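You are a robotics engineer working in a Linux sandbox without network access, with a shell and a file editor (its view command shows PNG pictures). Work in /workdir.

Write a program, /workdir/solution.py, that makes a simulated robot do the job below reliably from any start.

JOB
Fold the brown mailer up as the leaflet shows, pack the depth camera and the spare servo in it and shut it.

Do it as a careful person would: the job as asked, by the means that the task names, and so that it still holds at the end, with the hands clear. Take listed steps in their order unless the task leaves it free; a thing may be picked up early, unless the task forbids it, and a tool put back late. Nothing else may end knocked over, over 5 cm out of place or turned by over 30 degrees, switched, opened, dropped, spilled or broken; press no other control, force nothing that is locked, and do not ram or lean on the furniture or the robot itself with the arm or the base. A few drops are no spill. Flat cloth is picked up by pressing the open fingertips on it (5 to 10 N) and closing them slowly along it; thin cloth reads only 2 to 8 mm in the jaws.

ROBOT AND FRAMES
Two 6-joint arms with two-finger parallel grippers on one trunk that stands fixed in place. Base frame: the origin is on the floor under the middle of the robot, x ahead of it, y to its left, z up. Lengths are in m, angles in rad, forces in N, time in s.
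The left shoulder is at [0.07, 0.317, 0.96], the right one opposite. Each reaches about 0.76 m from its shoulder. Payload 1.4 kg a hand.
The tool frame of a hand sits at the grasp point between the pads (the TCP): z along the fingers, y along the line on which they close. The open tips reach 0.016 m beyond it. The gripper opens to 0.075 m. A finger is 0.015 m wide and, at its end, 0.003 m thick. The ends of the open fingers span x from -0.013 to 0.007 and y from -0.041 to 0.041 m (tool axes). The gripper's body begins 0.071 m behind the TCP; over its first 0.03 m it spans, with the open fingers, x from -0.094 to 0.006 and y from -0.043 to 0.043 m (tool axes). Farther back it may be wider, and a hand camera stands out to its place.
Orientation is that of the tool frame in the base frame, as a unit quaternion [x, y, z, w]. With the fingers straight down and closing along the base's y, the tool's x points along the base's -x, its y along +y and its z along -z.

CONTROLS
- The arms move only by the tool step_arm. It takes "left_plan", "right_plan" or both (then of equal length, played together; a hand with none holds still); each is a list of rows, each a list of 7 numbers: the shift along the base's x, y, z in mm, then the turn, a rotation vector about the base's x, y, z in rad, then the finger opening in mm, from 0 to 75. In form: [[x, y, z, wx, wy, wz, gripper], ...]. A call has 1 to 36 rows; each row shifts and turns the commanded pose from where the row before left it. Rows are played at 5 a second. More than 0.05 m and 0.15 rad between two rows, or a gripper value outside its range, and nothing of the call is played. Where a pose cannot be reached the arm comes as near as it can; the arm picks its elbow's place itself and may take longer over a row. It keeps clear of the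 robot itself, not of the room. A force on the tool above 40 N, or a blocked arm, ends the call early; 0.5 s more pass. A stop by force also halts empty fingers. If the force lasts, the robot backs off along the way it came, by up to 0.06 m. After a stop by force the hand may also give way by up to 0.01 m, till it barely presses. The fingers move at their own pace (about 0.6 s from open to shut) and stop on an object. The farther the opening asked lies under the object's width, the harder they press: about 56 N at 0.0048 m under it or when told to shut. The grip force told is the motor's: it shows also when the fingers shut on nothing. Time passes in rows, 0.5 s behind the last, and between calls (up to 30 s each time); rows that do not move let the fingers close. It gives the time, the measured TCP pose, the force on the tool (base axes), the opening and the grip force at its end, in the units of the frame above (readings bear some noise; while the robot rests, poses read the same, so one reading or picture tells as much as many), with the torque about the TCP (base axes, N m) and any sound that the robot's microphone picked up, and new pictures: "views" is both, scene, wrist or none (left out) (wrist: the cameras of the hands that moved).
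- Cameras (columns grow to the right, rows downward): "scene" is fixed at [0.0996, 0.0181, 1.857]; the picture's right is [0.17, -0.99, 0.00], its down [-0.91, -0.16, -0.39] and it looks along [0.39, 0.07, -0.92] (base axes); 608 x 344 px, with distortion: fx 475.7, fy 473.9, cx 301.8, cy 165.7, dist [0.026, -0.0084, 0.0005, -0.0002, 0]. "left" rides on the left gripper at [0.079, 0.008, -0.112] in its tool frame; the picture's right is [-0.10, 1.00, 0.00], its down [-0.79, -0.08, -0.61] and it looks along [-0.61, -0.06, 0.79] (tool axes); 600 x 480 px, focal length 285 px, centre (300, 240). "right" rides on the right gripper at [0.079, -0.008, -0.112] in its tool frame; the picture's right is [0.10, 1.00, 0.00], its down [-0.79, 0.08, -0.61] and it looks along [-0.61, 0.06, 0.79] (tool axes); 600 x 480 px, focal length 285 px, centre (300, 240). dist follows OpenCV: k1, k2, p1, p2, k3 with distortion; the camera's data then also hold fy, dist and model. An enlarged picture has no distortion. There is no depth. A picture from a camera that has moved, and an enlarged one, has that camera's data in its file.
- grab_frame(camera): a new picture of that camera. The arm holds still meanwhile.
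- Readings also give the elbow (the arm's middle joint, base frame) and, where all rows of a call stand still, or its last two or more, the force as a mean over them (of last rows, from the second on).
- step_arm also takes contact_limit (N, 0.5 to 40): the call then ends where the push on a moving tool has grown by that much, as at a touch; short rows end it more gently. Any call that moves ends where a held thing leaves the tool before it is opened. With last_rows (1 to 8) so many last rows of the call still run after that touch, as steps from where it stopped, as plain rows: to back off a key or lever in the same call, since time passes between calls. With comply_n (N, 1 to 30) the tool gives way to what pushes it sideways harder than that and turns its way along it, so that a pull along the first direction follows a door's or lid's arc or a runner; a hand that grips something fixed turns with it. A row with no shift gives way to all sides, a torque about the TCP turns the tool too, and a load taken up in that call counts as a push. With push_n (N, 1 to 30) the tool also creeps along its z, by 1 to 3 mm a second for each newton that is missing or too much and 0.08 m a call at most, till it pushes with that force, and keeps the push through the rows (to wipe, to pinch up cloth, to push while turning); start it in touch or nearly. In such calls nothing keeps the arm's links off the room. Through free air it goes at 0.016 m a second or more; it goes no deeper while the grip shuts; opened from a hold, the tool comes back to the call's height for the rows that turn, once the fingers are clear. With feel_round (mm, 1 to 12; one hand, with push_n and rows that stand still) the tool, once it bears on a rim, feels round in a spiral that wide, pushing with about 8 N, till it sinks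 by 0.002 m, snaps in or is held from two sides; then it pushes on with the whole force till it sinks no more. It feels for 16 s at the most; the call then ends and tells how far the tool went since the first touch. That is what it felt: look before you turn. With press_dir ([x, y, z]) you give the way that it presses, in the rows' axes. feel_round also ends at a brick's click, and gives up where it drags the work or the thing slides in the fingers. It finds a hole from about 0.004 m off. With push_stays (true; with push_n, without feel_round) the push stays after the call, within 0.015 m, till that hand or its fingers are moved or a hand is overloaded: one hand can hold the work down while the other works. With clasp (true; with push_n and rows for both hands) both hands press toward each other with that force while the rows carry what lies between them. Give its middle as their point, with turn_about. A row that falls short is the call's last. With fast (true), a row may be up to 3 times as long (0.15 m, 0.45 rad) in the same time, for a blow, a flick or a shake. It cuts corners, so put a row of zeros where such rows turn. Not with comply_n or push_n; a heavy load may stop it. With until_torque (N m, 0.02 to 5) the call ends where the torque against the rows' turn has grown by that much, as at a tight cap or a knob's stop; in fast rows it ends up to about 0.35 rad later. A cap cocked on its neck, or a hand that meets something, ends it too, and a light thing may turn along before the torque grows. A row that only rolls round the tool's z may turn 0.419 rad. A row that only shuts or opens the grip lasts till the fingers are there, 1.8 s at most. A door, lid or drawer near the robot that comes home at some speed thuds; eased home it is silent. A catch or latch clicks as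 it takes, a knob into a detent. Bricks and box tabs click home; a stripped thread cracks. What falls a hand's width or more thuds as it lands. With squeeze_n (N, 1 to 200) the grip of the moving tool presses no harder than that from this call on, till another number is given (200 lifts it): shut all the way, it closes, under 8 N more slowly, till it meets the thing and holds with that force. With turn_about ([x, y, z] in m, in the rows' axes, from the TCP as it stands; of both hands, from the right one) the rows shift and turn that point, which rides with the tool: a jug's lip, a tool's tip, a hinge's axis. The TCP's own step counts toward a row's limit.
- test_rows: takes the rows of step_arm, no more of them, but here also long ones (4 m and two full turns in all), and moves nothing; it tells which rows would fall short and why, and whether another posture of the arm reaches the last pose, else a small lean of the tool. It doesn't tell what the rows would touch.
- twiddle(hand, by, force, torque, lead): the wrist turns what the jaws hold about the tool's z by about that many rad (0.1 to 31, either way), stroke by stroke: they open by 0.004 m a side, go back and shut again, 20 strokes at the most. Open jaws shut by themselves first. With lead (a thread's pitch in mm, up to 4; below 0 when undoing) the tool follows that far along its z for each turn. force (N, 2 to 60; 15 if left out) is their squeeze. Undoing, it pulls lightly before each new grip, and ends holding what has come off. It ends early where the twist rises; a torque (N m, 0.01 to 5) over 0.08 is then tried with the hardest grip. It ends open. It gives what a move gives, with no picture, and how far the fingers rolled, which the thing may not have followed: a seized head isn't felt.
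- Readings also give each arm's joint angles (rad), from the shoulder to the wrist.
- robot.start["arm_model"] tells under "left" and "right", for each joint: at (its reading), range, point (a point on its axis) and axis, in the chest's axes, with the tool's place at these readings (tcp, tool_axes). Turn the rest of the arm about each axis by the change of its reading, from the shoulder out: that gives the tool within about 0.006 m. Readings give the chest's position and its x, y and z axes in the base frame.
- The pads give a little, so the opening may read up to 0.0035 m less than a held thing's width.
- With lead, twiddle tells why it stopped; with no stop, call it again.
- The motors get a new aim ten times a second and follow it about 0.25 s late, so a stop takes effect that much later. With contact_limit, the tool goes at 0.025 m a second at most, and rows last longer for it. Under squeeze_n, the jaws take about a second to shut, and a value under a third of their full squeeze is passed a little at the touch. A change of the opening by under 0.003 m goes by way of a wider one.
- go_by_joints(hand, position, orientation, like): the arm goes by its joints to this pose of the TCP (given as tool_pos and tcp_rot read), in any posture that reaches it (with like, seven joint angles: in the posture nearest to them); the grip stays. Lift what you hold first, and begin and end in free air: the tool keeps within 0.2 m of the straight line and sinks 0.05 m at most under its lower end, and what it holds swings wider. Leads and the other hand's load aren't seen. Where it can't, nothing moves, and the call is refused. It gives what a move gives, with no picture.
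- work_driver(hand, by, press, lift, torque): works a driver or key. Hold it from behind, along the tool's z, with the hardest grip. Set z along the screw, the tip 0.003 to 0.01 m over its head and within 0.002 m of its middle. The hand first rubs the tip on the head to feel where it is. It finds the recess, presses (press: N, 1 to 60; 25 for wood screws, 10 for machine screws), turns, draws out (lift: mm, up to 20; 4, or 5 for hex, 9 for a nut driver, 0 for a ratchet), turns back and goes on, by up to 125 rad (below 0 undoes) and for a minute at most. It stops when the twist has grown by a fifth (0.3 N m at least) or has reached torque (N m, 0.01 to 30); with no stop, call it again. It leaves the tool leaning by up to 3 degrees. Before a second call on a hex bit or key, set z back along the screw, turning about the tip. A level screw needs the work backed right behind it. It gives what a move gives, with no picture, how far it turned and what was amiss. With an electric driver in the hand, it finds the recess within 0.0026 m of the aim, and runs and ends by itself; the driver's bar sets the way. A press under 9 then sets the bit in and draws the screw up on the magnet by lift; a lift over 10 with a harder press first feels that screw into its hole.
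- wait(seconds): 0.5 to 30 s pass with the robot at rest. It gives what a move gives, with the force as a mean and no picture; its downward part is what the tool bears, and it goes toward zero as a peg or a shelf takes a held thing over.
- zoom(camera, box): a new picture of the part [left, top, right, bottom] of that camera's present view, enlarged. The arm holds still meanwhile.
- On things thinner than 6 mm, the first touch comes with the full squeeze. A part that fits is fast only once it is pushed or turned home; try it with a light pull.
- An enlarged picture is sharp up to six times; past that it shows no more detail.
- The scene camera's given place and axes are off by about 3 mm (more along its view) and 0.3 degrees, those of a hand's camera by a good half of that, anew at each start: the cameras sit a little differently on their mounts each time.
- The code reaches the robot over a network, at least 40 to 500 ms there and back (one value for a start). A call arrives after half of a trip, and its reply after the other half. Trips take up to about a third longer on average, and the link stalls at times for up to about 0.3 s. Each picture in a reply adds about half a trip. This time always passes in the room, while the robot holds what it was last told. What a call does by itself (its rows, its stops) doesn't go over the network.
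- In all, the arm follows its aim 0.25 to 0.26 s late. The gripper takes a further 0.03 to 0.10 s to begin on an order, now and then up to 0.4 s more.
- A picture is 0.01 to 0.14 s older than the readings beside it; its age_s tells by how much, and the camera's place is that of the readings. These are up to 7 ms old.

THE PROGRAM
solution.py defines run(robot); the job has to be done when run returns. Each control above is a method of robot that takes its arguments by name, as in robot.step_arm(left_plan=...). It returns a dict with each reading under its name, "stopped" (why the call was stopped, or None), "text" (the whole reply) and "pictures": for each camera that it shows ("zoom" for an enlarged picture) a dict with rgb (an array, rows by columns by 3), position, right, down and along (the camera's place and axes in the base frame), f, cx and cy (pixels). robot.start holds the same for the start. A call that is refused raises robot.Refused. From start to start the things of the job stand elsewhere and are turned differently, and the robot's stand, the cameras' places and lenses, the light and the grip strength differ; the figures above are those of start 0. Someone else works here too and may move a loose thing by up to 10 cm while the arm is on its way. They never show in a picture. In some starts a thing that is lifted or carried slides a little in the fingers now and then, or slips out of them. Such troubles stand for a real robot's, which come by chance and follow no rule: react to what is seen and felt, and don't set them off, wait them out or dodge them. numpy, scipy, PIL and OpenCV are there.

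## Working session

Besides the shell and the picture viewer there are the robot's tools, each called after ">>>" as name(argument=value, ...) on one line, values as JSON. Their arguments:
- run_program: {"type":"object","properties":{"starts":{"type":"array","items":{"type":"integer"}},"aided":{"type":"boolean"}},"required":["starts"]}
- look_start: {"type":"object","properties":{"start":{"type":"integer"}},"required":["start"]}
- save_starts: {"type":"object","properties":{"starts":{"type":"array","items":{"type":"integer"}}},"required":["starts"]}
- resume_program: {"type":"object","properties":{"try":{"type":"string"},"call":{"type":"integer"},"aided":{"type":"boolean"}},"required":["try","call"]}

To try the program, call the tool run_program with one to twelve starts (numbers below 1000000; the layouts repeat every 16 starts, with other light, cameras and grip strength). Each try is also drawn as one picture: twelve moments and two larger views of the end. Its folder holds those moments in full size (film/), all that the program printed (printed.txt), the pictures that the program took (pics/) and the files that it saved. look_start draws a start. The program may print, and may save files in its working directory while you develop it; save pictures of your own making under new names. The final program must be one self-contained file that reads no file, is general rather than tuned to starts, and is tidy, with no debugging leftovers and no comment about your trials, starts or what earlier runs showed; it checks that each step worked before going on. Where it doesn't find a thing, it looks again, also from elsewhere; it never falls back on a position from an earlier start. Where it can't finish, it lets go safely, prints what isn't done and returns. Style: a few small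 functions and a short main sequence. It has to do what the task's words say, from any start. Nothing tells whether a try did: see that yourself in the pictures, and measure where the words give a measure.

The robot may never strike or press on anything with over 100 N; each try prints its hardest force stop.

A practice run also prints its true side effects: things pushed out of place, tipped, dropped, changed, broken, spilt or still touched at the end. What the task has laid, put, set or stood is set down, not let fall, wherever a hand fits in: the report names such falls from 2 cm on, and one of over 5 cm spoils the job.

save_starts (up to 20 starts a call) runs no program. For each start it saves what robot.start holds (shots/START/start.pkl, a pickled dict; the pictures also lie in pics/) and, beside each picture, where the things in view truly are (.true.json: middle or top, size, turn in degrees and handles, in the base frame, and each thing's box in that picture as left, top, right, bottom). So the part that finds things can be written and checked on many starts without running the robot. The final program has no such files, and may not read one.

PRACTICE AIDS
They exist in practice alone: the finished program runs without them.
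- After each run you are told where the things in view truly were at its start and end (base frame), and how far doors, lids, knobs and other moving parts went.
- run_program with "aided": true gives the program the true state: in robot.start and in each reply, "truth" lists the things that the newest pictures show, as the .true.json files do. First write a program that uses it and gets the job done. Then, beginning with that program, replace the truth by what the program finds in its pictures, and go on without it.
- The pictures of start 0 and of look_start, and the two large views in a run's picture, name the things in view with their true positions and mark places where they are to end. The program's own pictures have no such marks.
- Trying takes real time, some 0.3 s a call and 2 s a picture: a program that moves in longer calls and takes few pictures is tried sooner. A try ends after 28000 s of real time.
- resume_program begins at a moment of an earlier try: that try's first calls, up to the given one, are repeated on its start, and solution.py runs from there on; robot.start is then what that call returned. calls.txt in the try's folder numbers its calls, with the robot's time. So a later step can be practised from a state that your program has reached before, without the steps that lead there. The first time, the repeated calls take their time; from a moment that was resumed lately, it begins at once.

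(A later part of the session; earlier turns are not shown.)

>>> run_program(starts=[64,65,51,53,57,58,61,62,63,28,22,36], aided=true)

```text
start 64: the program ran to its end; ended at 1282 s after 544 calls; force stops 0; side effects: none; picture: runs/061_start64/film.png
truly, at the start (base frame, m): brown mailer middle [0.511, 0.291, 0.741], turned -170.0 degrees; depth camera middle [0.492, -0.146, 0.749], turned -164.0 degrees; brown mailer inside top [0.512, 0.287, 0.743], turned -170.0 degrees; spare servo middle [0.487, 0.512, 0.75], turned 156.0 degrees; brown mailer right front ear middle [0.397, 0.353, 0.741], turned to -0.0 degrees (shut 90.0, open 0.0); brown mailer right inner wall middle [0.333, 0.26, 0.741], turned to -0.0 degrees (shut 90.0, open 0.0); brown mailer right wall top middle [0.365, 0.266, 0.741], turned to -0.0 degrees (shut 90.0, open 0.0); brown mailer right outer wall middle [0.399, 0.272, 0.741], turned to -0.0 degrees (shut 90.0, open 0.0); brown mailer front wall middle [0.498, 0.371, 0.741], turned to 0.0 degrees (shut 90.0, open 0.0)
truly, at the end (base frame, m): brown mailer right wall top middle [0.332, -0.032, 0.803], turned to 80.5 degrees (shut 90.0, open 0.0); brown mailer left wall top middle [0.464, 0.06, 0.803], turned to 79.4 degrees (shut 90.0, open 0.0); brown mailer left front ear middle [0.446, 0.085, 0.772], turned to 89.4 degrees (shut 90.0, open 0.0); brown mailer front wall middle [0.367, 0.058, 0.772], turned to 86.1 degrees (shut 90.0, open 0.0); brown mailer right lid wing middle [0.339, -0.029, 0.778], turned to 89.0 degrees (shut 90.0, open 0.0); brown mailer back wall middle [0.427, -0.028, 0.772], turned to 91.2 degrees (shut 90.0, open 0.0); brown mailer tuck flap middle [0.37, 0.054,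 0.771], turned to 88.1 degrees (shut 90.0, open 0.0); brown mailer right inner wall middle [0.335, -0.03, 0.774], turned to 98.7 degrees (shut 90.0, open 0.0); brown mailer right outer wall middle [0.33, -0.034, 0.772], turned to 89.6 degrees (shut 90.0, open 0.0); brown mailer left lid wing middle [0.457, 0.053, 0.778], turned to 93.1 degrees (shut 90.0, open 0.0); brown mailer left inner wall middle [0.461, 0.058, 0.774], turned to 99.8 degrees (shut 90.0, open 0.0); brown mailer left outer wall middle [0.466, 0.062, 0.772], turned to 89.6 degrees (shut 90.0, open 0.0); brown mailer lid middle [0.398, 0.014, 0.8], turned to 91.4 degrees (shut 90.0, open 0.0)
truly, parts that move: brown mailer right front ear turns from 90 (shut) to 0 (open) degrees: -0 at the start, -16.2 to 168.4 on the way, 89.4 at the end; brown mailer right inner wall turns from 90 (shut) to 0 (open) degrees: -0 at the start, -0.1 to 112.1 on the way, 98.7 at the end; brown mailer right wall top turns from 90 (shut) to 0 (open) degrees: -0 at the start, -0.1 to 90.9 on the way, 80.5 at the end; brown mailer right outer wall turns from 90 (shut) to 0 (open) degrees: -0 at the start, -0.1 to 92.1 on the way, 89.6 at the end; brown mailer front wall turns from 90 (shut) to 0 (open) degrees: 0 at the start, 0 to 142.3 on the way, 86.1 at the end; brown mailer right back ear turns from 90 (shut) to 0 (open) degrees: 0 at the start, -9.2 to 150.7 on the way, 89.5 at the end; brown mailer right lid wing turns from 90 (shut) to 0 (open) degrees: 0 at the start, 0 to 154.2 on the way, 89 at the end; brown mailer back wall turns from 90 (shut) to 0 (open) degrees: -0 at the start, -0.1 to 140.5 on the way, 91.2 at the end
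The mailer is folded, packed and shut.

start 65: the program ran to its end; ended at 1267 s after 525 calls; force stops 0; side effects: none; picture: runs/061_start65/film.png
truly, at the start (base frame, m): brown mailer middle [0.402, 0.067, 0.741], turned 5.0 degrees; depth camera middle [0.382, -0.235, 0.749], turned -89.0 degrees; brown mailer inside top [0.401, 0.071, 0.743], turned 5.0 degrees; spare servo middle [0.397, 0.369, 0.75], turned 148.0 degrees; brown mailer left front ear middle [0.307, -0.022, 0.741], turned to -0.0 degrees (shut 90.0, open 0.0); brown mailer left wall top middle [0.254, 0.054, 0.741], turned to -0.0 degrees (shut 90.0, open 0.0); brown mailer left outer wall middle [0.288, 0.057, 0.741], turned to -0.0 degrees (shut 90.0, open 0.0); brown mailer left inner wall middle [0.222, 0.051, 0.741], turned to -0.0 degrees (shut 90.0, open 0.0); brown mailer front wall middle [0.409, -0.014, 0.741], turned to 0.0 degrees (shut 90.0, open 0.0); brown mailer left lid wing middle [0.293, 0.22, 0.741], turned to 0.0 degrees (shut 90.0, open 0.0); brown mailer lid middle [0.387, 0.229, 0.741], turned to -0.0 degrees (shut 90.0, open 0.0); brown mailer left back ear middle [0.292, 0.138, 0.741], turned to 0.0 degrees (shut 90.0, open 0.0); brown mailer back wall middle [0.394, 0.149, 0.741], turned to -0.0 degrees (shut 90.0, open 0.0); brown mailer tuck flap middle [0.38, 0.305, 0.741], turned to -0.0 degrees (shut 90.0, open 0.0); brown mailer right lid wing middle [0.481, 0.238, 0.741], turned to 0.0 degrees (shut 90.0, open 0.0); brown mailer right back ear middle [0.496, 0.157, 0.741], turned to 0.0 degrees (shut 90.0, open 0.0)
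truly, at the end (base frame, m): brown mailer right wall top middle [0.337, -0.031, 0.803], turned to 81.2 degrees (shut 90.0, open 0.0); brown mailer left wall top middle [0.466, 0.065, 0.803], turned to 81.1 degrees (shut 90.0, open 0.0); brown mailer left front ear middle [0.447, 0.091, 0.772], turned to 89.4 degrees (shut 90.0, open 0.0); brown mailer front wall middle [0.369, 0.061, 0.772], turned to 85.0 degrees (shut 90.0, open 0.0); brown mailer tuck flap middle [0.372, 0.056, 0.772], turned to 88.5 degrees (shut 90.0, open 0.0); brown mailer right lid wing middle [0.346, -0.026, 0.778], turned to 94.2 degrees (shut 90.0, open 0.0); brown mailer left lid wing middle [0.46, 0.06, 0.778], turned to 89.0 degrees (shut 90.0, open 0.0); brown mailer back wall middle [0.432, -0.023, 0.772], turned to 91.3 degrees (shut 90.0, open 0.0); brown mailer right inner wall middle [0.34, -0.029, 0.774], turned to 98.0 degrees (shut 90.0, open 0.0); brown mailer right outer wall middle [0.335, -0.033, 0.772], turned to 89.6 degrees (shut 90.0, open 0.0); brown mailer left inner wall middle [0.463, 0.063, 0.774], turned to 98.1 degrees (shut 90.0, open 0.0); brown mailer left outer wall middle [0.468, 0.067, 0.772], turned to 89.6 degrees (shut 90.0, open 0.0); brown mailer lid middle [0.402, 0.017, 0.801], turned to 91.0 degrees (shut 90.0, open 0.0); duct tape middle [0.765, -0.3, 0.764], turned -90.0 degrees; leaflet middle [0.764, 0.031, 0.873], turned -91.0 degrees
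truly, parts that move: brown mailer left front ear turns from 90 (shut) to 0 (open) degrees: -0 at the start, -22.2 to 163.6 on the way, 89.4 at the end; brown mailer left wall top turns from 90 (shut) to 0 (open) degrees: -0 at the start, -0.1 to 96.5 on the way, 81.1 at the end; brown mailer left outer wall turns from 90 (shut) to 0 (open) degrees: -0 at the start, -0 to 90.5 on the way, 89.6 at the end; brown mailer left inner wall turns from 90 (shut) to 0 (open) degrees: -0 at the start, -0.1 to 112.1 on the way, 98.1 at the end; brown mailer front wall turns from 90 (shut) to 0 (open) degrees: 0 at the start, 0 to 144.5 on the way, 85 at the end; brown mailer left lid wing turns from 90 (shut) to 0 (open) degrees: 0 at the start, -0.8 to 157.3 on the way, 89 at the end; brown mailer lid turns from 90 (shut) to 0 (open) degrees: -0 at the start, -17 to 91 on the way, 91 at the end; brown mailer left back ear turns from 90 (shut) to 0 (open) degrees: 0 at the start, -7.6 to 153.5 on the way, 89.5 at the end
The mailer is folded, packed and shut.

start 51: the program ran to its end; ended at 1140 s after 496 calls; force stops 0; side effects: none; picture: runs/061_start51/film.png
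truly, at the start (base frame, m): brown mailer middle [0.424, 0.081, 0.741], turned 9.0 degrees; depth camera middle [0.332, -0.115, 0.749], turned -72.0 degrees; brown mailer inside top [0.423, 0.085, 0.743], turned 9.0 degrees; spare servo middle [0.449, 0.442, 0.75], turned -131.0 degrees; brown mailer tuck flap middle [0.385, 0.317, 0.741], turned to -0.0 degrees (shut 90.0, open 0.0); brown mailer left lid wing middle [0.305, 0.226, 0.741], turned to 0.0 degrees (shut 90.0, open 0.0); brown mailer lid middle [0.398, 0.241, 0.741], turned to -0.0 degrees (shut 90.0, open 0.0); brown mailer right lid wing middle [0.491, 0.256, 0.741], turned to 0.0 degrees (shut 90.0, open 0.0); brown mailer back wall middle [0.411, 0.162, 0.741], turned to -0.0 degrees (shut 90.0, open 0.0); brown mailer left back ear middle [0.31, 0.144, 0.741], turned to 0.0 degrees (shut 90.0, open 0.0); brown mailer right back ear middle [0.512, 0.177, 0.741], turned to 0.0 degrees (shut 90.0, open 0.0); brown mailer left outer wall middle [0.312, 0.062, 0.741], turned to -0.0 degrees (shut 90.0, open 0.0); brown mailer left wall top middle [0.278, 0.057, 0.741], turned to -0.0 degrees (shut 90.0, open 0.0); brown mailer left inner wall middle [0.246, 0.052, 0.741], turned to -0.0 degrees (shut 90.0, open 0.0); brown mailer right outer wall middle [0.537, 0.099, 0.741], turned to -0.0 degrees (shut 90.0, open 0.0); brown mailer right wall top middle [0.57, 0.105, 0.741], turned to -0.0 degrees (shut 90.0, open 0.0)
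truly, at the end (base frame, m): brown mailer left wall top middle [0.488, 0.054, 0.803], turned to 82.7 degrees (shut 90.0, open 0.0); brown mailer left front ear middle [0.469, 0.079, 0.772], turned to 89.4 degrees (shut 90.0, open 0.0); brown mailer right wall top middle [0.359, -0.041, 0.803], turned to 82.1 degrees (shut 90.0, open 0.0); brown mailer front wall middle [0.391, 0.05, 0.772], turned to 85.8 degrees (shut 90.0, open 0.0); brown mailer tuck flap middle [0.394, 0.046, 0.773], turned to 89.4 degrees (shut 90.0, open 0.0); brown mailer left lid wing middle [0.481, 0.048, 0.779], turned to 93.0 degrees (shut 90.0, open 0.0); brown mailer left inner wall middle [0.485, 0.052, 0.774], turned to 96.6 degrees (shut 90.0, open 0.0); brown mailer left outer wall middle [0.49, 0.056, 0.772], turned to 89.6 degrees (shut 90.0, open 0.0); brown mailer lid middle [0.423, 0.007, 0.801], turned to 89.9 degrees (shut 90.0, open 0.0); brown mailer right lid wing middle [0.366, -0.036, 0.779], turned to 91.6 degrees (shut 90.0, open 0.0); brown mailer right outer wall middle [0.356, -0.043, 0.772], turned to 89.6 degrees (shut 90.0, open 0.0); brown mailer back wall middle [0.453, -0.034, 0.772], turned to 91.2 degrees (shut 90.0, open 0.0); brown mailer right inner wall middle [0.362, -0.038, 0.774], turned to 97.2 degrees (shut 90.0, open 0.0); leaflet middle [0.749, 0.13, 0.873], turned -90.0 degrees; duct tape middle [0.765, -0.25, 0.764], turned -90.0 degrees
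truly, parts that move: brown mailer tuck flap turns from 90 (shut) to 0 (open) degrees: -0 at the start, -0 to 114.6 on the way, 89.4 at the end; brown mailer left lid wing turns from 90 (shut) to 0 (open) degrees: 0 at the start, -0.1 to 162.5 on the way, 93 at the end; brown mailer lid turns from 90 (shut) to 0 (open) degrees: -0 at the start, -5.2 to 89.9 on the way, 89.9 at the end; brown mailer right lid wing turns from 90 (shut) to 0 (open) degrees: 0 at the start, -0.5 to 158.3 on the way, 91.6 at the end; brown mailer back wall turns from 90 (shut) to 0 (open) degrees: -0 at the start, -0.1 to 142 on the way, 91.2 at the end; brown mailer left back ear turns from 90 (shut) to 0 (open) degrees: 0 at the start, -12.1 to 162.2 on the way, 89.5 at the end; brown mailer right back ear turns from 90 (shut) to 0 (open) degrees: 0 at the start, -12.1 to 154 on the way, 89.5 at the end; brown mailer left outer wall turns from 90 (shut) to 0 (open) degrees: -0 at the start, -0 to 90.9 on the way, 89.6 at the end
The mailer is folded, packed and shut.

start 53: the program ran to its end; ended at 1217 s after 525 calls; force stops 0; side effects: none; picture: runs/061_start53/film.png
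truly, at the start (base frame, m): brown mailer middle [0.327, 0.03, 0.741], turned -72.0 degrees; depth camera middle [0.385, -0.248, 0.749], turned 157.0 degrees; brown mailer inside top [0.33, 0.031, 0.743], turned -72.0 degrees; spare servo middle [0.373, 0.349, 0.75], turned 43.0 degrees; brown mailer right front ear middle [0.283, -0.093, 0.741], turned to -0.0 degrees (shut 90.0, open 0.0); brown mailer right wall top middle [0.374, -0.11, 0.741], turned to -0.0 degrees (shut 90.0, open 0.0); brown mailer right outer wall middle [0.363, -0.078, 0.741], turned to -0.0 degrees (shut 90.0, open 0.0); brown mailer right inner wall middle [0.384, -0.141, 0.741], turned to -0.0 degrees (shut 90.0, open 0.0); brown mailer left inner wall middle [0.269, 0.202, 0.741], turned to -0.0 degrees (shut 90.0, open 0.0); brown mailer left back ear middle [0.371, 0.153, 0.741], turned to 0.0 degrees (shut 90.0, open 0.0); brown mailer left wall top middle [0.28, 0.17, 0.741], turned to -0.0 degrees (shut 90.0, open 0.0); brown mailer left outer wall middle [0.291, 0.138, 0.741], turned to -0.0 degrees (shut 90.0, open 0.0); brown mailer left lid wing middle [0.451, 0.171, 0.741], turned to 0.0 degrees (shut 90.0, open 0.0); brown mailer front wall middle [0.249, 0.004, 0.741], turned to 0.0 degrees (shut 90.0, open 0.0); brown mailer right back ear middle [0.436, -0.042, 0.741], turned to 0.0 degrees (shut 90.0, open 0.0); brown mailer left front ear middle [0.218, 0.102, 0.741], turned to -0.0 degrees (shut 90.0, open 0.0)
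truly, at the end (base frame, m): brown mailer left wall top middle [0.464, 0.063, 0.803], turned to 80.9 degrees (shut 90.0, open 0.0); brown mailer left front ear middle [0.445, 0.088, 0.773], turned to 89.4 degrees (shut 90.0, open 0.0); brown mailer right wall top middle [0.335, -0.033, 0.803], turned to 81.5 degrees (shut 90.0, open 0.0); brown mailer front wall middle [0.367, 0.058, 0.772], turned to 84.7 degrees (shut 90.0, open 0.0); brown mailer tuck flap middle [0.37, 0.054, 0.771], turned to 88.1 degrees (shut 90.0, open 0.0); brown mailer left lid wing middle [0.458, 0.057, 0.778], turned to 89.0 degrees (shut 90.0, open 0.0); brown mailer left inner wall middle [0.461, 0.061, 0.774], turned to 98.4 degrees (shut 90.0, open 0.0); brown mailer right lid wing middle [0.344, -0.028, 0.778], turned to 94.0 degrees (shut 90.0, open 0.0); brown mailer left outer wall middle [0.467, 0.065, 0.772], turned to 89.6 degrees (shut 90.0, open 0.0); brown mailer back wall middle [0.43, -0.026, 0.772], turned to 91.3 degrees (shut 90.0, open 0.0); brown mailer right inner wall middle [0.338, -0.031, 0.774], turned to 97.8 degrees (shut 90.0, open 0.0); brown mailer right outer wall middle [0.333, -0.035, 0.772], turned to 89.6 degrees (shut 90.0, open 0.0); brown mailer lid middle [0.4, 0.015, 0.8], turned to 91.4 degrees (shut 90.0, open 0.0); leaflet middle [0.706, 0.0, 0.873], turned -95.0 degrees; duct tape middle [0.715, -0.35, 0.764], turned -90.0 degrees
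truly, parts that move: brown mailer right front ear turns from 90 (shut) to 0 (open) degrees: -0 at the start, -32.1 to 171.5 on the way, 89.4 at the end; brown mailer right wall top turns from 90 (shut) to 0 (open) degrees: -0 at the start, -0.1 to 97.8 on the way, 81.5 at the end; brown mailer right outer wall turns from 90 (shut) to 0 (open) degrees: -0 at the start, -0 to 91.4 on the way, 89.6 at the end; brown mailer right inner wall turns from 90 (shut) to 0 (open) degrees: -0 at the start, -0 to 112 on the way, 97.8 at the end; brown mailer left inner wall turns from 90 (shut) to 0 (open) degrees: -0 at the start, -0 to 111.6 on the way, 98.4 at the end; brown mailer left back ear turns from 90 (shut) to 0 (open) degrees: 0 at the start, -5.5 to 158.4 on the way, 89.5 at the end; brown mailer left wall top turns from 90 (shut) to 0 (open) degrees: -0 at the start, -0 to 95.2 on the way, 80.9 at the end; brown mailer left outer wall turns from 90 (shut) to 0 (open) degrees: -0 at the start, -0 to 90.9 on the way, 89.6 at the end
The mailer is folded, packed and shut.

start 57: the program ran to its end; ended at 1264 s after 544 calls; force stops 0; side effects: none; picture: runs/061_start57/film.png
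truly, at the start (base frame, m): brown mailer middle [0.47, 0.112, 0.741], turned 102.0 degrees; depth camera middle [0.41, -0.228, 0.749], turned 41.0 degrees; brown mailer inside top [0.466, 0.111, 0.743], turned 102.0 degrees; spare servo middle [0.404, 0.412, 0.75], turned 31.0 degrees; brown mailer right back ear middle [0.37, 0.195, 0.741], turned to 0.0 degrees (shut 90.0, open 0.0); brown mailer right lid wing middle [0.291, 0.17, 0.741], turned to 0.0 degrees (shut 90.0, open 0.0); brown mailer left lid wing middle [0.331, -0.015, 0.741], turned to 0.0 degrees (shut 90.0, open 0.0); brown mailer tuck flap middle [0.236, 0.061, 0.741], turned to -0.0 degrees (shut 90.0, open 0.0); brown mailer right wall top middle [0.439, 0.256, 0.741], turned to -0.0 degrees (shut 90.0, open 0.0); brown mailer right outer wall middle [0.446, 0.223, 0.741], turned to -0.0 degrees (shut 90.0, open 0.0); brown mailer right inner wall middle [0.432, 0.288, 0.741], turned to -0.0 degrees (shut 90.0, open 0.0); brown mailer lid middle [0.311, 0.078, 0.741], turned to -0.0 degrees (shut 90.0, open 0.0); brown mailer back wall middle [0.39, 0.094, 0.741], turned to -0.0 degrees (shut 90.0, open 0.0); brown mailer left back ear middle [0.413, -0.006, 0.741], turned to 0.0 degrees (shut 90.0, open 0.0); brown mailer right front ear middle [0.527, 0.229, 0.741], turned to -0.0 degrees (shut 90.0, open 0.0); brown mailer left outer wall middle [0.494, 0.0, 0.741], turned to -0.0 degrees (shut 90.0, open 0.0)
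truly, at the end (base frame, m): brown mailer right wall top middle [0.348, -0.034, 0.803], turned to 81.8 degrees (shut 90.0, open 0.0); brown mailer left wall top middle [0.474, 0.066, 0.803], turned to 81.2 degrees (shut 90.0, open 0.0); brown mailer left front ear middle [0.454, 0.091, 0.773], turned to 89.4 degrees (shut 90.0, open 0.0); brown mailer front wall middle [0.377, 0.059, 0.771], turned to 83.8 degrees (shut 90.0, open 0.0); brown mailer tuck flap middle [0.38, 0.055, 0.771], turned to 88.0 degrees (shut 90.0, open 0.0); brown mailer right lid wing middle [0.356, -0.029, 0.778], turned to 92.6 degrees (shut 90.0, open 0.0); brown mailer left lid wing middle [0.467, 0.059, 0.778], turned to 93.0 degrees (shut 90.0, open 0.0); brown mailer right outer wall middle [0.345, -0.036, 0.772], turned to 89.6 degrees (shut 90.0, open 0.0); brown mailer right inner wall middle [0.351, -0.031, 0.774], turned to 97.4 degrees (shut 90.0, open 0.0); brown mailer left inner wall middle [0.471, 0.064, 0.774], turned to 98.1 degrees (shut 90.0, open 0.0); brown mailer back wall middle [0.442, -0.024, 0.772], turned to 91.3 degrees (shut 90.0, open 0.0); brown mailer left outer wall middle [0.476, 0.068, 0.772], turned to 89.6 degrees (shut 90.0, open 0.0); brown mailer lid middle [0.411, 0.016, 0.8], turned to 91.4 degrees (shut 90.0, open 0.0)
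truly, parts that move: brown mailer right back ear turns from 90 (shut) to 0 (open) degrees: 0 at the start, -7.3 to 157 on the way, 89.5 at the end; brown mailer right lid wing turns from 90 (shut) to 0 (open) degrees: 0 at the start, -0.7 to 162.8 on the way, 92.6 at the end; brown mailer left lid wing turns from 90 (shut) to 0 (open) degrees: 0 at the start, 0 to 157 on the way, 93 at the end; brown mailer tuck flap turns from 90 (shut) to 0 (open) degrees: -0 at the start, -0 to 114 on the way, 88 at the end; brown mailer right wall top turns from 90 (shut) to 0 (open) degrees: -0 at the start, -0.2 to 97.2 on the way, 81.8 at the end; brown mailer right outer wall turns from 90 (shut) to 0 (open) degrees: -0 at the start, -0.2 to 91.5 on the way, 89.6 at the end; brown mailer right inner wall turns from 90 (shut) to 0 (open) degrees: -0 at the start, -0.1 to 110.8 on the way, 97.4 at the end; brown mailer lid turns from 90 (shut) to 0 (open) degrees: -0 at the start, -16.8 to 91.4 on the way, 91.4 at the end
The mailer is folded, packed and shut.

start 58: the program ran to its end; ended at 1208 s after 500 calls; force stops 0; side effects: none; picture: runs/061_start58/film.png
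truly, at the start (base frame, m): brown mailer middle [0.469, -0.038, 0.741], turned 53.0 degrees; depth camera middle [0.36, -0.398, 0.749], turned 92.0 degrees; brown mailer inside top [0.466, -0.036, 0.743], turned 53.0 degrees; spare servo middle [0.38, 0.384, 0.75], turned 139.0 degrees; brown mailer left inner wall middle [0.36, -0.182, 0.741], turned to -0.0 degrees (shut 90.0, open 0.0); brown mailer left wall top middle [0.38, -0.156, 0.741], turned to -0.0 degrees (shut 90.0, open 0.0); brown mailer left outer wall middle [0.4, -0.129, 0.741], turned to -0.0 degrees (shut 90.0, open 0.0); brown mailer left back ear middle [0.343, -0.071, 0.741], turned to 0.0 degrees (shut 90.0, open 0.0); brown mailer left front ear middle [0.471, -0.168, 0.741], turned to -0.0 degrees (shut 90.0, open 0.0); brown mailer left lid wing middle [0.283, -0.015, 0.741], turned to 0.0 degrees (shut 90.0, open 0.0); brown mailer back wall middle [0.403, 0.012, 0.741], turned to -0.0 degrees (shut 90.0, open 0.0); brown mailer front wall middle [0.534, -0.087, 0.741], turned to 0.0 degrees (shut 90.0, open 0.0); brown mailer lid middle [0.339, 0.06, 0.741], turned to -0.0 degrees (shut 90.0, open 0.0); brown mailer right back ear middle [0.467, 0.092, 0.741], turned to 0.0 degrees (shut 90.0, open 0.0); brown mailer tuck flap middle [0.278, 0.106, 0.741], turned to -0.0 degrees (shut 90.0, open 0.0); brown mailer right outer wall middle [0.538, 0.053, 0.741], turned to -0.0 degrees (shut 90.0, open 0.0)
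truly, at the end (base frame, m): brown mailer left wall top middle [0.464, 0.05, 0.803], turned to 83.6 degrees (shut 90.0, open 0.0); brown mailer right wall top middle [0.331, -0.04, 0.803], turned to 83.5 degrees (shut 90.0, open 0.0); brown mailer left front ear middle [0.447, 0.075, 0.772], turned to 89.4 degrees (shut 90.0, open 0.0); brown mailer front wall middle [0.368, 0.049, 0.772], turned to 86.6 degrees (shut 90.0, open 0.0); brown mailer tuck flap middle [0.37, 0.045, 0.771], turned to 88.1 degrees (shut 90.0, open 0.0); brown mailer back wall middle [0.426, -0.037, 0.772], turned to 91.3 degrees (shut 90.0, open 0.0); brown mailer right lid wing middle [0.34, -0.036, 0.778], turned to 93.8 degrees (shut 90.0, open 0.0); brown mailer left lid wing middle [0.457, 0.043, 0.778], turned to 93.7 degrees (shut 90.0, open 0.0); brown mailer left inner wall middle [0.461, 0.047, 0.774], turned to 95.7 degrees (shut 90.0, open 0.0); brown mailer left outer wall middle [0.467, 0.051, 0.772], turned to 89.6 degrees (shut 90.0, open 0.0); brown mailer right inner wall middle [0.334, -0.038, 0.774], turned to 95.8 degrees (shut 90.0, open 0.0); brown mailer right outer wall middle [0.328, -0.042, 0.772], turned to 89.6 degrees (shut 90.0, open 0.0); brown mailer lid middle [0.398, 0.005, 0.8], turned to 91.4 degrees (shut 90.0, open 0.0); leaflet middle [0.749, -0.02, 0.873], turned -90.0 degrees
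truly, parts that move: brown mailer left inner wall turns from 90 (shut) to 0 (open) degrees: -0 at the start, -0.1 to 110.7 on the way, 95.7 at the end; brown mailer left wall top turns from 90 (shut) to 0 (open) degrees: -0 at the start, -0.1 to 94 on the way, 83.6 at the end; brown mailer left outer wall turns from 90 (shut) to 0 (open) degrees: -0 at the start, -0 to 91 on the way, 89.6 at the end; brown mailer left back ear turns from 90 (shut) to 0 (open) degrees: 0 at the start, -13.9 to 159.2 on the way, 89.5 at the end; brown mailer left front ear turns from 90 (shut) to 0 (open) degrees: -0 at the start, -20.6 to 172 on the way, 89.4 at the end; brown mailer left lid wing turns from 90 (shut) to 0 (open) degrees: 0 at the start, -0.2 to 161.3 on the way, 93.7 at the end; brown mailer back wall turns from 90 (shut) to 0 (open) degrees: -0 at the start, -0.1 to 143 on the way, 91.3 at the end; brown mailer front wall turns from 90 (shut) to 0 (open) degrees: 0 at the start, 0 to 143.9 on the way, 86.6 at the end
The mailer is folded, packed and shut.

start 61: the program ran to its end; ended at 1140 s after 494 calls; force stops 0; side effects: none; picture: runs/061_start61/film.png
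truly, at the start (base frame, m): brown mailer middle [0.406, 0.044, 0.741], turned -89.0 degrees; depth camera middle [0.596, -0.143, 0.749], turned 156.0 degrees; brown mailer inside top [0.41, 0.044, 0.743], turned -89.0 degrees; spare servo middle [0.51, 0.295, 0.75], turned 0.0 degrees; brown mailer left inner wall middle [0.402, 0.225, 0.741], turned to -0.0 degrees (shut 90.0, open 0.0); brown mailer left wall top middle [0.403, 0.192, 0.741], turned to -0.0 degrees (shut 90.0, open 0.0); brown mailer right inner wall middle [0.409, -0.137, 0.741], turned to -0.0 degrees (shut 90.0, open 0.0); brown mailer left front ear middle [0.323, 0.145, 0.741], turned to -0.0 degrees (shut 90.0, open 0.0); brown mailer left outer wall middle [0.404, 0.158, 0.741], turned to -0.0 degrees (shut 90.0, open 0.0); brown mailer right wall top middle [0.408, -0.104, 0.741], turned to -0.0 degrees (shut 90.0, open 0.0); brown mailer right front ear middle [0.327, -0.06, 0.741], turned to -0.0 degrees (shut 90.0, open 0.0)
truly, at the end (base frame, m): brown mailer left wall top middle [0.456, 0.057, 0.803], turned to 82.4 degrees (shut 90.0, open 0.0); brown mailer left front ear middle [0.438, 0.082, 0.772], turned to 89.4 degrees (shut 90.0, open 0.0); brown mailer right wall top middle [0.324, -0.035, 0.803], turned to 81.6 degrees (shut 90.0, open 0.0); brown mailer front wall middle [0.359, 0.054, 0.772], turned to 87.1 degrees (shut 90.0, open 0.0); brown mailer tuck flap middle [0.362, 0.051, 0.771], turned to 88.1 degrees (shut 90.0, open 0.0); brown mailer left lid wing middle [0.45, 0.051, 0.778], turned to 89.0 degrees (shut 90.0, open 0.0); brown mailer left inner wall middle [0.452, 0.055, 0.774], turned to 96.9 degrees (shut 90.0, open 0.0); brown mailer left outer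 wall middle [0.458, 0.059, 0.772], turned to 89.6 degrees (shut 90.0, open 0.0); brown mailer lid middle [0.39, 0.011, 0.8], turned to 91.4 degrees (shut 90.0, open 0.0); brown mailer right lid wing middle [0.333, -0.031, 0.778], turned to 92.2 degrees (shut 90.0, open 0.0); brown mailer back wall middle [0.419, -0.031, 0.772], turned to 91.3 degrees (shut 90.0, open 0.0); brown mailer right inner wall middle [0.327, -0.033, 0.774], turned to 97.7 degrees (shut 90.0, open 0.0); brown mailer right outer wall middle [0.322, -0.037, 0.772], turned to 89.6 degrees (shut 90.0, open 0.0)
truly, parts that move: brown mailer left inner wall turns from 90 (shut) to 0 (open) degrees: -0 at the start, -0.1 to 111.2 on the way, 96.9 at the end; brown mailer left wall top turns from 90 (shut) to 0 (open) degrees: -0 at the start, -0.1 to 98.2 on the way, 82.4 at the end; brown mailer right inner wall turns from 90 (shut) to 0 (open) degrees: -0 at the start, -0 to 109.7 on the way, 97.7 at the end; brown mailer left front ear turns from 90 (shut) to 0 (open) degrees: -0 at the start, -26.6 to 171.5 on the way, 89.4 at the end; brown mailer left outer wall turns from 90 (shut) to 0 (open) degrees: -0 at the start, -0 to 91.1 on the way, 89.6 at the end; brown mailer right wall top turns from 90 (shut) to 0 (open) degrees: -0 at the start, -0 to 95.2 on the way, 81.6 at the end; brown mailer right front ear turns from 90 (shut) to 0 (open) degrees: -0 at the start, -26.6 to 167.3 on the way, 89.5 at the end; brown mailer left back ear turns from 90 (shut) to 0 (open) degrees: 0 at the start, -12.7 to 158.1 on the way, 89.5 at the end
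The mailer is folded, packed and shut.

start 62: the program ran to its end; ended at 1284 s after 500 calls; force stops 0; side effects: none; picture: runs/061_start62/film.png
truly, at the start (base frame, m): brown mailer middle [0.487, -0.075, 0.741], turned -61.0 degrees; depth camera middle [0.5, -0.307, 0.749], turned -165.0 degrees; brown mailer inside top [0.491, -0.073, 0.743], turned -61.0 degrees; spare servo middle [0.533, 0.204, 0.75], turned -19.0 degrees; brown mailer left inner wall middle [0.4, 0.084, 0.741], turned to -0.0 degrees (shut 90.0, open 0.0); brown mailer left wall top middle [0.416, 0.055, 0.741], turned to -0.0 degrees (shut 90.0, open 0.0); brown mailer left front ear middle [0.367, -0.024, 0.741], turned to -0.0 degrees (shut 90.0, open 0.0); brown mailer left outer wall middle [0.432, 0.025, 0.741], turned to -0.0 degrees (shut 90.0, open 0.0); brown mailer left back ear middle [0.509, 0.054, 0.741], turned to 0.0 degrees (shut 90.0, open 0.0); brown mailer front wall middle [0.416, -0.114, 0.741], turned to 0.0 degrees (shut 90.0, open 0.0); brown mailer back wall middle [0.559, -0.035, 0.741], turned to -0.0 degrees (shut 90.0, open 0.0); brown mailer left lid wing middle [0.584, 0.086, 0.741], turned to 0.0 degrees (shut 90.0, open 0.0); brown mailer right front ear middle [0.466, -0.203, 0.741], turned to -0.0 degrees (shut 90.0, open 0.0); brown mailer lid middle [0.63, 0.004, 0.741], turned to -0.0 degrees (shut 90.0, open 0.0); brown mailer right outer wall middle [0.542, -0.175, 0.741], turned to -0.0 degrees (shut 90.0, open 0.0); brown mailer right back ear middle [0.607, -0.126, 0.741], turned to 0.0 degrees (shut 90.0, open 0.0)
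truly, at the end (base frame, m): brown mailer right wall top middle [0.339, -0.033, 0.803], turned to 82.9 degrees (shut 90.0, open 0.0); brown mailer left wall top middle [0.47, 0.06, 0.803], turned to 83.8 degrees (shut 90.0, open 0.0); brown mailer left front ear middle [0.452, 0.085, 0.772], turned to 89.4 degrees (shut 90.0, open 0.0); brown mailer front wall middle [0.374, 0.057, 0.772], turned to 86.9 degrees (shut 90.0, open 0.0); brown mailer right lid wing middle [0.347, -0.03, 0.778], turned to 89.0 degrees (shut 90.0, open 0.0); brown mailer tuck flap middle [0.376, 0.053, 0.771], turned to 88.1 degrees (shut 90.0, open 0.0); brown mailer back wall middle [0.434, -0.028, 0.772], turned to 91.3 degrees (shut 90.0, open 0.0); brown mailer right outer wall middle [0.337, -0.035, 0.772], turned to 89.6 degrees (shut 90.0, open 0.0); brown mailer right inner wall middle [0.343, -0.031, 0.774], turned to 96.4 degrees (shut 90.0, open 0.0); brown mailer left lid wing middle [0.464, 0.055, 0.778], turned to 89.0 degrees (shut 90.0, open 0.0); brown mailer left inner wall middle [0.467, 0.058, 0.774], turned to 95.5 degrees (shut 90.0, open 0.0); brown mailer left outer wall middle [0.472, 0.062, 0.772], turned to 89.6 degrees (shut 90.0, open 0.0); brown mailer lid middle [0.405, 0.013, 0.8], turned to 91.4 degrees (shut 90.0, open 0.0)
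truly, parts that move: brown mailer left inner wall turns from 90 (shut) to 0 (open) degrees: -0 at the start, -0 to 111.3 on the way, 95.5 at the end; brown mailer left wall top turns from 90 (shut) to 0 (open) degrees: -0 at the start, -0 to 97.9 on the way, 83.8 at the end; brown mailer left front ear turns from 90 (shut) to 0 (open) degrees: -0 at the start, -28.9 to 168.3 on the way, 89.4 at the end; brown mailer left outer wall turns from 90 (shut) to 0 (open) degrees: -0 at the start, -0.9 to 90.8 on the way, 89.6 at the end; brown mailer left back ear turns from 90 (shut) to 0 (open) degrees: 0 at the start, -18.9 to 161.2 on the way, 89.5 at the end; brown mailer front wall turns from 90 (shut) to 0 (open) degrees: 0 at the start, 0 to 147.4 on the way, 86.9 at the end; brown mailer back wall turns from 90 (shut) to 0 (open) degrees: -0 at the start, -0.1 to 144.9 on the way, 91.3 at the end; brown mailer left lid wing turns from 90 (shut) to 0 (open) degrees: 0 at the start, 0 to 161.4 on the way, 89 at the end
The mailer is folded, packed and shut.

start 63: the program ran to its end; ended at 1118 s after 479 calls; force stops 0; side effects: none; picture: runs/061_start63/film.png
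truly, at the start (base frame, m): brown mailer middle [0.535, 0.149, 0.741], turned 121.0 degrees; depth camera middle [0.485, -0.153, 0.749], turned -179.0 degrees; brown mailer inside top [0.531, 0.147, 0.743], turned 121.0 degrees; spare servo middle [0.435, 0.474, 0.75], turned -7.0 degrees; brown mailer right inner wall middle [0.443, 0.304, 0.741], turned to -0.0 degrees (shut 90.0, open 0.0); brown mailer right wall top middle [0.459, 0.276, 0.741], turned to -0.0 degrees (shut 90.0, open 0.0); brown mailer right back ear middle [0.413, 0.196, 0.741], turned to 0.0 degrees (shut 90.0, open 0.0); brown mailer right outer wall middle [0.477, 0.247, 0.741], turned to -0.0 degrees (shut 90.0, open 0.0); brown mailer right lid wing middle [0.347, 0.147, 0.741], turned to 0.0 degrees (shut 90.0, open 0.0); brown mailer right front ear middle [0.552, 0.278, 0.741], turned to -0.0 degrees (shut 90.0, open 0.0); brown mailer back wall middle [0.464, 0.107, 0.741], turned to -0.0 degrees (shut 90.0, open 0.0); brown mailer lid middle [0.395, 0.066, 0.741], turned to -0.0 degrees (shut 90.0, open 0.0); brown mailer front wall middle [0.605, 0.19, 0.741], turned to 0.0 degrees (shut 90.0, open 0.0); brown mailer tuck flap middle [0.329, 0.027, 0.741], turned to -0.0 degrees (shut 90.0, open 0.0); brown mailer left back ear middle [0.517, 0.019, 0.741], turned to 0.0 degrees (shut 90.0, open 0.0); brown mailer left lid wing middle [0.443, -0.015, 0.741], turned to 0.0 degrees (shut 90.0, open 0.0)
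truly, at the end (base frame, m): brown mailer left wall top middle [0.453, 0.063, 0.803], turned to 79.9 degrees (shut 90.0, open 0.0); brown mailer right wall top middle [0.324, -0.033, 0.803], turned to 81.7 degrees (shut 90.0, open 0.0); brown mailer left front ear middle [0.434, 0.088, 0.772], turned to 89.4 degrees (shut 90.0, open 0.0); brown mailer front wall middle [0.357, 0.058, 0.772], turned to 86.2 degrees (shut 90.0, open 0.0); brown mailer tuck flap middle [0.359, 0.054, 0.771], turned to 88.1 degrees (shut 90.0, open 0.0); brown mailer right lid wing middle [0.331, -0.029, 0.778], turned to 89.0 degrees (shut 90.0, open 0.0); brown mailer left lid wing middle [0.447, 0.057, 0.778], turned to 91.8 degrees (shut 90.0, open 0.0); brown mailer back wall middle [0.419, -0.026, 0.772], turned to 91.3 degrees (shut 90.0, open 0.0); brown mailer left inner wall middle [0.45, 0.061, 0.774], turned to 99.3 degrees (shut 90.0, open 0.0); brown mailer right outer wall middle [0.322, -0.035, 0.772], turned to 89.6 degrees (shut 90.0, open 0.0); brown mailer right inner wall middle [0.327, -0.03, 0.774], turned to 97.6 degrees (shut 90.0, open 0.0); brown mailer left outer wall middle [0.456, 0.065, 0.772], turned to 89.6 degrees (shut 90.0, open 0.0); brown mailer lid middle [0.389, 0.015, 0.8], turned to 91.4 degrees (shut 90.0, open 0.0)
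truly, parts that move: brown mailer right inner wall turns from 90 (shut) to 0 (open) degrees: -0 at the start, -0.1 to 112.3 on the way, 97.6 at the end; brown mailer right wall top turns from 90 (shut) to 0 (open) degrees: -0 at the start, -0.1 to 95.3 on the way, 81.7 at the end; brown mailer right back ear turns from 90 (shut) to 0 (open) degrees: 0 at the start, -13.3 to 160.8 on the way, 89.5 at the end; brown mailer right outer wall turns from 90 (shut) to 0 (open) degrees: -0 at the start, -0 to 91.6 on the way, 89.6 at the end; brown mailer right lid wing turns from 90 (shut) to 0 (open) degrees: 0 at the start, 0 to 150.8 on the way, 89 at the end; brown mailer right front ear turns from 90 (shut) to 0 (open) degrees: -0 at the start, -25 to 168.9 on the way, 89.4 at the end; brown mailer back wall turns from 90 (shut) to 0 (open) degrees: -0 at the start, -0.2 to 142.6 on the way, 91.3 at the end; brown mailer lid turns from 90 (shut) to 0 (open) degrees: -0 at the start, -19.2 to 91.4 on the way, 91.4 at the end
The mailer is folded, packed and shut.

start 28: the program ran to its end; ended at 183 s after 116 calls; force stops 0; side effects: none; picture: runs/061_start28/film.png
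truly, at the start (base frame, m): brown mailer middle [0.265, -0.025, 0.741], turned -59.0 degrees; depth camera middle [0.25, -0.295, 0.749], turned 146.0 degrees; brown mailer inside top [0.268, -0.023, 0.743], turned -59.0 degrees; spare servo middle [0.403, 0.331, 0.75], turned -124.0 degrees; brown mailer right outer wall middle [0.323, -0.123, 0.741], turned to -0.0 degrees (shut 90.0, open 0.0); brown mailer left back ear middle [0.281, 0.104, 0.741], turned to 0.0 degrees (shut 90.0, open 0.0); brown mailer right wall top middle [0.34, -0.152, 0.741], turned to -0.0 degrees (shut 90.0, open 0.0); brown mailer left lid wing middle [0.356, 0.139, 0.741], turned to 0.0 degrees (shut 90.0, open 0.0); brown mailer right front ear middle [0.248, -0.154, 0.741], turned to -0.0 degrees (shut 90.0, open 0.0); brown mailer right inner wall middle [0.357, -0.18, 0.741], turned to -0.0 degrees (shut 90.0, open 0.0); brown mailer back wall middle [0.335, 0.017, 0.741], turned to -0.0 degrees (shut 90.0, open 0.0); brown mailer right back ear middle [0.386, -0.072, 0.741], turned to 0.0 degrees (shut 90.0, open 0.0); brown mailer lid middle [0.404, 0.058, 0.741], turned to -0.0 degrees (shut 90.0, open 0.0); brown mailer left outer wall middle [0.206, 0.073, 0.741], turned to -0.0 degrees (shut 90.0, open 0.0); brown mailer left wall top middle [0.189, 0.102, 0.741], turned to -0.0 degrees (shut 90.0, open 0.0); brown mailer front wall middle [0.195, -0.067, 0.741], turned to 0.0 degrees (shut 90.0, open 0.0)
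truly, at the end (base frame, m): brown mailer middle [0.265, -0.025, 0.741], turned -59.0 degrees; depth camera middle [0.25, -0.295, 0.749], turned 146.0 degrees; brown mailer inside top [0.268, -0.023, 0.743], turned -59.0 degrees; spare servo middle [0.383, 0.4, 0.75], turned -90.0 degrees; brown mailer left lid wing middle [0.356, 0.139, 0.741], turned to 0.0 degrees (shut 90.0, open 0.0); brown mailer left back ear middle [0.281, 0.104, 0.741], turned to 0.0 degrees (shut 90.0, open 0.0); brown mailer left inner wall middle [0.172, 0.13, 0.741], turned to -0.0 degrees (shut 90.0, open 0.0); brown mailer right inner wall middle [0.357, -0.18, 0.741], turned to -0.0 degrees (shut 90.0, open 0.0); brown mailer left wall top middle [0.189, 0.102, 0.741], turned to -0.0 degrees (shut 90.0, open 0.0); brown mailer left outer wall middle [0.206, 0.073, 0.741], turned to -0.0 degrees (shut 90.0, open 0.0); brown mailer right wall top middle [0.34, -0.152, 0.741], turned to -0.0 degrees (shut 90.0, open 0.0); brown mailer lid middle [0.404, 0.058, 0.741], turned to -0.0 degrees (shut 90.0, open 0.0); brown mailer tuck flap middle [0.47, 0.097, 0.741], turned to -0.0 degrees (shut 90.0, open 0.0); brown mailer right front ear middle [0.248, -0.154, 0.741], turned to -0.0 degrees (shut 90.0, open 0.0); brown mailer back wall middle [0.335, 0.017, 0.741], turned to -0.0 degrees (shut 90.0, open 0.0); brown mailer right outer wall middle [0.323, -0.123, 0.741], turned to -0.0 degrees (shut 90.0, open 0.0)
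truly, parts that move: brown mailer right outer wall turns from 90 (shut) to 0 (open) degrees: -0 at the start, -0 to -0 on the way, -0 at the end; brown mailer left back ear turns from 90 (shut) to 0 (open) degrees: 0 at the start, 0 to 0 on the way, 0 at the end; brown mailer right wall top turns from 90 (shut) to 0 (open) degrees: -0 at the start, -0 to -0 on the way, -0 at the end; brown mailer left lid wing turns from 90 (shut) to 0 (open) degrees: 0 at the start, 0 to 0 on the way, 0 at the end; brown mailer right front ear turns from 90 (shut) to 0 (open) degrees: -0 at the start, -0 to -0 on the way, -0 at the end; brown mailer right inner wall turns from 90 (shut) to 0 (open) degrees: -0 at the start, -0 to -0 on the way, -0 at the end; brown mailer back wall turns from 90 (shut) to 0 (open) degrees: -0 at the start, -0 to -0 on the way, -0 at the end; brown mailer right back ear turns from 90 (shut) to 0 (open) degrees: 0 at the start, 0 to 0 on the way, 0 at the end

start 22: the program ran to its end; ended at 1258 s after 484 calls; force stops 0; side effects: none; picture: runs/061_start22/film.png
truly, at the start (base frame, m): brown mailer middle [0.426, -0.114, 0.741], turned -18.0 degrees; depth camera middle [0.387, -0.394, 0.749], turned -171.0 degrees; brown mailer inside top [0.427, -0.11, 0.743], turned -18.0 degrees; spare servo middle [0.333, 0.08, 0.75], turned 61.0 degrees; brown mailer front wall middle [0.401, -0.192, 0.741], turned to 0.0 degrees (shut 90.0, open 0.0); brown mailer left front ear middle [0.303, -0.159, 0.741], turned to -0.0 degrees (shut 90.0, open 0.0); brown mailer right front ear middle [0.498, -0.222, 0.741], turned to -0.0 degrees (shut 90.0, open 0.0); brown mailer left outer wall middle [0.317, -0.079, 0.741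], turned to -0.0 degrees (shut 90.0, open 0.0); brown mailer right outer wall middle [0.534, -0.149, 0.741], turned to -0.0 degrees (shut 90.0, open 0.0); brown mailer left wall top middle [0.285, -0.068, 0.741], turned to -0.0 degrees (shut 90.0, open 0.0); brown mailer right wall top middle [0.566, -0.159, 0.741], turned to -0.0 degrees (shut 90.0, open 0.0); brown mailer left inner wall middle [0.254, -0.058, 0.741], turned to -0.0 degrees (shut 90.0, open 0.0); brown mailer right inner wall middle [0.598, -0.17, 0.741], turned to -0.0 degrees (shut 90.0, open 0.0); brown mailer back wall middle [0.451, -0.036, 0.741], turned to -0.0 degrees (shut 90.0, open 0.0); brown mailer left back ear middle [0.353, -0.006, 0.741], turned to 0.0 degrees (shut 90.0, open 0.0); brown mailer right back ear middle [0.548, -0.069, 0.741], turned to 0.0 degrees (shut 90.0, open 0.0)
truly, at the end (base frame, m): brown mailer middle [0.395, 0.011, 0.741], turned -144.0 degrees; brown mailer left wall top middle [0.46, 0.059, 0.803], turned to 83.3 degrees (shut 90.0, open 0.0); brown mailer right wall top middle [0.33, -0.036, 0.803], turned to 83.0 degrees (shut 90.0, open 0.0); brown mailer left front ear middle [0.442, 0.082, 0.771], turned to 89.5 degrees (shut 90.0, open 0.0); brown mailer front wall middle [0.364, 0.053, 0.772], turned to 89.1 degrees (shut 90.0, open 0.0); brown mailer tuck flap middle [0.366, 0.051, 0.773], turned to 89.4 degrees (shut 90.0, open 0.0); brown mailer left lid wing middle [0.454, 0.053, 0.779], turned to 89.0 degrees (shut 90.0, open 0.0); brown mailer right lid wing middle [0.339, -0.031, 0.779], turned to 94.7 degrees (shut 90.0, open 0.0); brown mailer back wall middle [0.425, -0.03, 0.772], turned to 91.3 degrees (shut 90.0, open 0.0); brown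 mailer left inner wall middle [0.457, 0.056, 0.774], turned to 96.0 degrees (shut 90.0, open 0.0); brown mailer left outer wall middle [0.462, 0.061, 0.772], turned to 89.6 degrees (shut 90.0, open 0.0); brown mailer right inner wall middle [0.333, -0.034, 0.774], turned to 96.3 degrees (shut 90.0, open 0.0); brown mailer right outer wall middle [0.328, -0.038, 0.772], turned to 89.6 degrees (shut 90.0, open 0.0); brown mailer lid middle [0.395, 0.011, 0.801], turned to 90.2 degrees (shut 90.0, open 0.0); leaflet middle [0.761, 0.02, 0.873], turned -88.0 degrees
truly, parts that move: brown mailer front wall turns from 90 (shut) to 0 (open) degrees: 0 at the start, 0 to 147.9 on the way, 89.1 at the end; brown mailer left front ear turns from 90 (shut) to 0 (open) degrees: -0 at the start, -31 to 165 on the way, 89.5 at the end; brown mailer right front ear turns from 90 (shut) to 0 (open) degrees: -0 at the start, -31 to 170.8 on the way, 89.4 at the end; brown mailer left outer wall turns from 90 (shut) to 0 (open) degrees: -0 at the start, -0 to 90.7 on the way, 89.6 at the end; brown mailer right outer wall turns from 90 (shut) to 0 (open) degrees: -0 at the start, -0 to 91.2 on the way, 89.6 at the end; brown mailer left wall top turns from 90 (shut) to 0 (open) degrees: -0 at the start, -0.1 to 99 on the way, 83.3 at the end; brown mailer right wall top turns from 90 (shut) to 0 (open) degrees: -0 at the start, -0.1 to 97.7 on the way, 83 at the end; brown mailer left inner wall turns from 90 (shut) to 0 (open) degrees: -0 at the start, -0.1 to 111.7 on the way, 96 at the end
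The mailer is folded, packed and shut.

start 36: the program ran to its end; ended at 1308 s after 507 calls; force stops 0; side effects: none; picture: runs/061_start36/film.png
truly, at the start (base frame, m): brown mailer middle [0.427, -0.009, 0.741], turned -68.0 degrees; depth camera middle [0.409, -0.364, 0.749], turned -140.0 degrees; brown mailer inside top [0.43, -0.008, 0.743], turned -68.0 degrees; spare servo middle [0.498, 0.174, 0.75], turned 75.0 degrees; brown mailer right front ear middle [0.39, -0.134, 0.741], turned to -0.0 degrees (shut 90.0, open 0.0); brown mailer right wall top middle [0.482, -0.146, 0.741], turned to -0.0 degrees (shut 90.0, open 0.0); brown mailer right inner wall middle [0.494, -0.177, 0.741], turned to -0.0 degrees (shut 90.0, open 0.0); brown mailer right outer wall middle [0.469, -0.115, 0.741], turned to -0.0 degrees (shut 90.0, open 0.0); brown mailer front wall middle [0.351, -0.04, 0.741], turned to 0.0 degrees (shut 90.0, open 0.0); brown mailer right back ear middle [0.54, -0.074, 0.741], turned to 0.0 degrees (shut 90.0, open 0.0); brown mailer left front ear middle [0.314, 0.056, 0.741], turned to -0.0 degrees (shut 90.0, open 0.0); brown mailer back wall middle [0.503, 0.021, 0.741], turned to -0.0 degrees (shut 90.0, open 0.0); brown mailer left inner wall middle [0.359, 0.159, 0.741], turned to -0.0 degrees (shut 90.0, open 0.0); brown mailer left outer wall middle [0.384, 0.097, 0.741], turned to -0.0 degrees (shut 90.0, open 0.0); brown mailer left wall top middle [0.371, 0.128, 0.741], turned to -0.0 degrees (shut 90.0, open 0.0); brown mailer right lid wing middle [0.613, -0.036, 0.741], turned to 0.0 degrees (shut 90.0, open 0.0)
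truly, at the end (base frame, m): brown mailer middle [0.395, 0.009, 0.741], turned -144.0 degrees; brown mailer left wall top middle [0.46, 0.057, 0.803], turned to 83.2 degrees (shut 90.0, open 0.0); brown mailer right wall top middle [0.331, -0.038, 0.803], turned to 83.6 degrees (shut 90.0, open 0.0); brown mailer left front ear middle [0.442, 0.081, 0.771], turned to 89.4 degrees (shut 90.0, open 0.0); brown mailer front wall middle [0.364, 0.051, 0.772], turned to 88.0 degrees (shut 90.0, open 0.0); brown mailer tuck flap middle [0.366, 0.049, 0.772], turned to 88.8 degrees (shut 90.0, open 0.0); brown mailer left lid wing middle [0.454, 0.051, 0.778], turned to 89.0 degrees (shut 90.0, open 0.0); brown mailer right lid wing middle [0.339, -0.034, 0.778], turned to 92.5 degrees (shut 90.0, open 0.0); brown mailer back wall middle [0.425, -0.032, 0.772], turned to 91.3 degrees (shut 90.0, open 0.0); brown mailer left inner wall middle [0.457, 0.054, 0.774], turned to 96.1 degrees (shut 90.0, open 0.0); brown mailer left outer wall middle [0.463, 0.059, 0.772], turned to 89.6 degrees (shut 90.0, open 0.0); brown mailer right outer wall middle [0.328, -0.04, 0.772], turned to 89.6 degrees (shut 90.0, open 0.0); brown mailer right inner wall middle [0.334, -0.036, 0.774], turned to 95.6 degrees (shut 90.0, open 0.0); brown mailer lid middle [0.395, 0.009, 0.801], turned to 90.7 degrees (shut 90.0, open 0.0)
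truly, parts that move: brown mailer right front ear turns from 90 (shut) to 0 (open) degrees: -0 at the start, -26 to 169.9 on the way, 89.4 at the end; brown mailer right wall top turns from 90 (shut) to 0 (open) degrees: -0 at the start, -0.1 to 97.2 on the way, 83.6 at the end; brown mailer right inner wall turns from 90 (shut) to 0 (open) degrees: -0 at the start, -0 to 109.9 on the way, 95.6 at the end; brown mailer right outer wall turns from 90 (shut) to 0 (open) degrees: -0 at the start, -0 to 91.4 on the way, 89.6 at the end; brown mailer front wall turns from 90 (shut) to 0 (open) degrees: 0 at the start, 0 to 145.9 on the way, 88 at the end; brown mailer right back ear turns from 90 (shut) to 0 (open) degrees: 0 at the start, -11.5 to 157.9 on the way, 89.5 at the end; brown mailer left front ear turns from 90 (shut) to 0 (open) degrees: -0 at the start, -26 to 171.8 on the way, 89.4 at the end; brown mailer back wall turns from 90 (shut) to 0 (open) degrees: -0 at the start, -0.1 to 141.9 on the way, 91.3 at the end
The mailer is folded, packed and shut.
```

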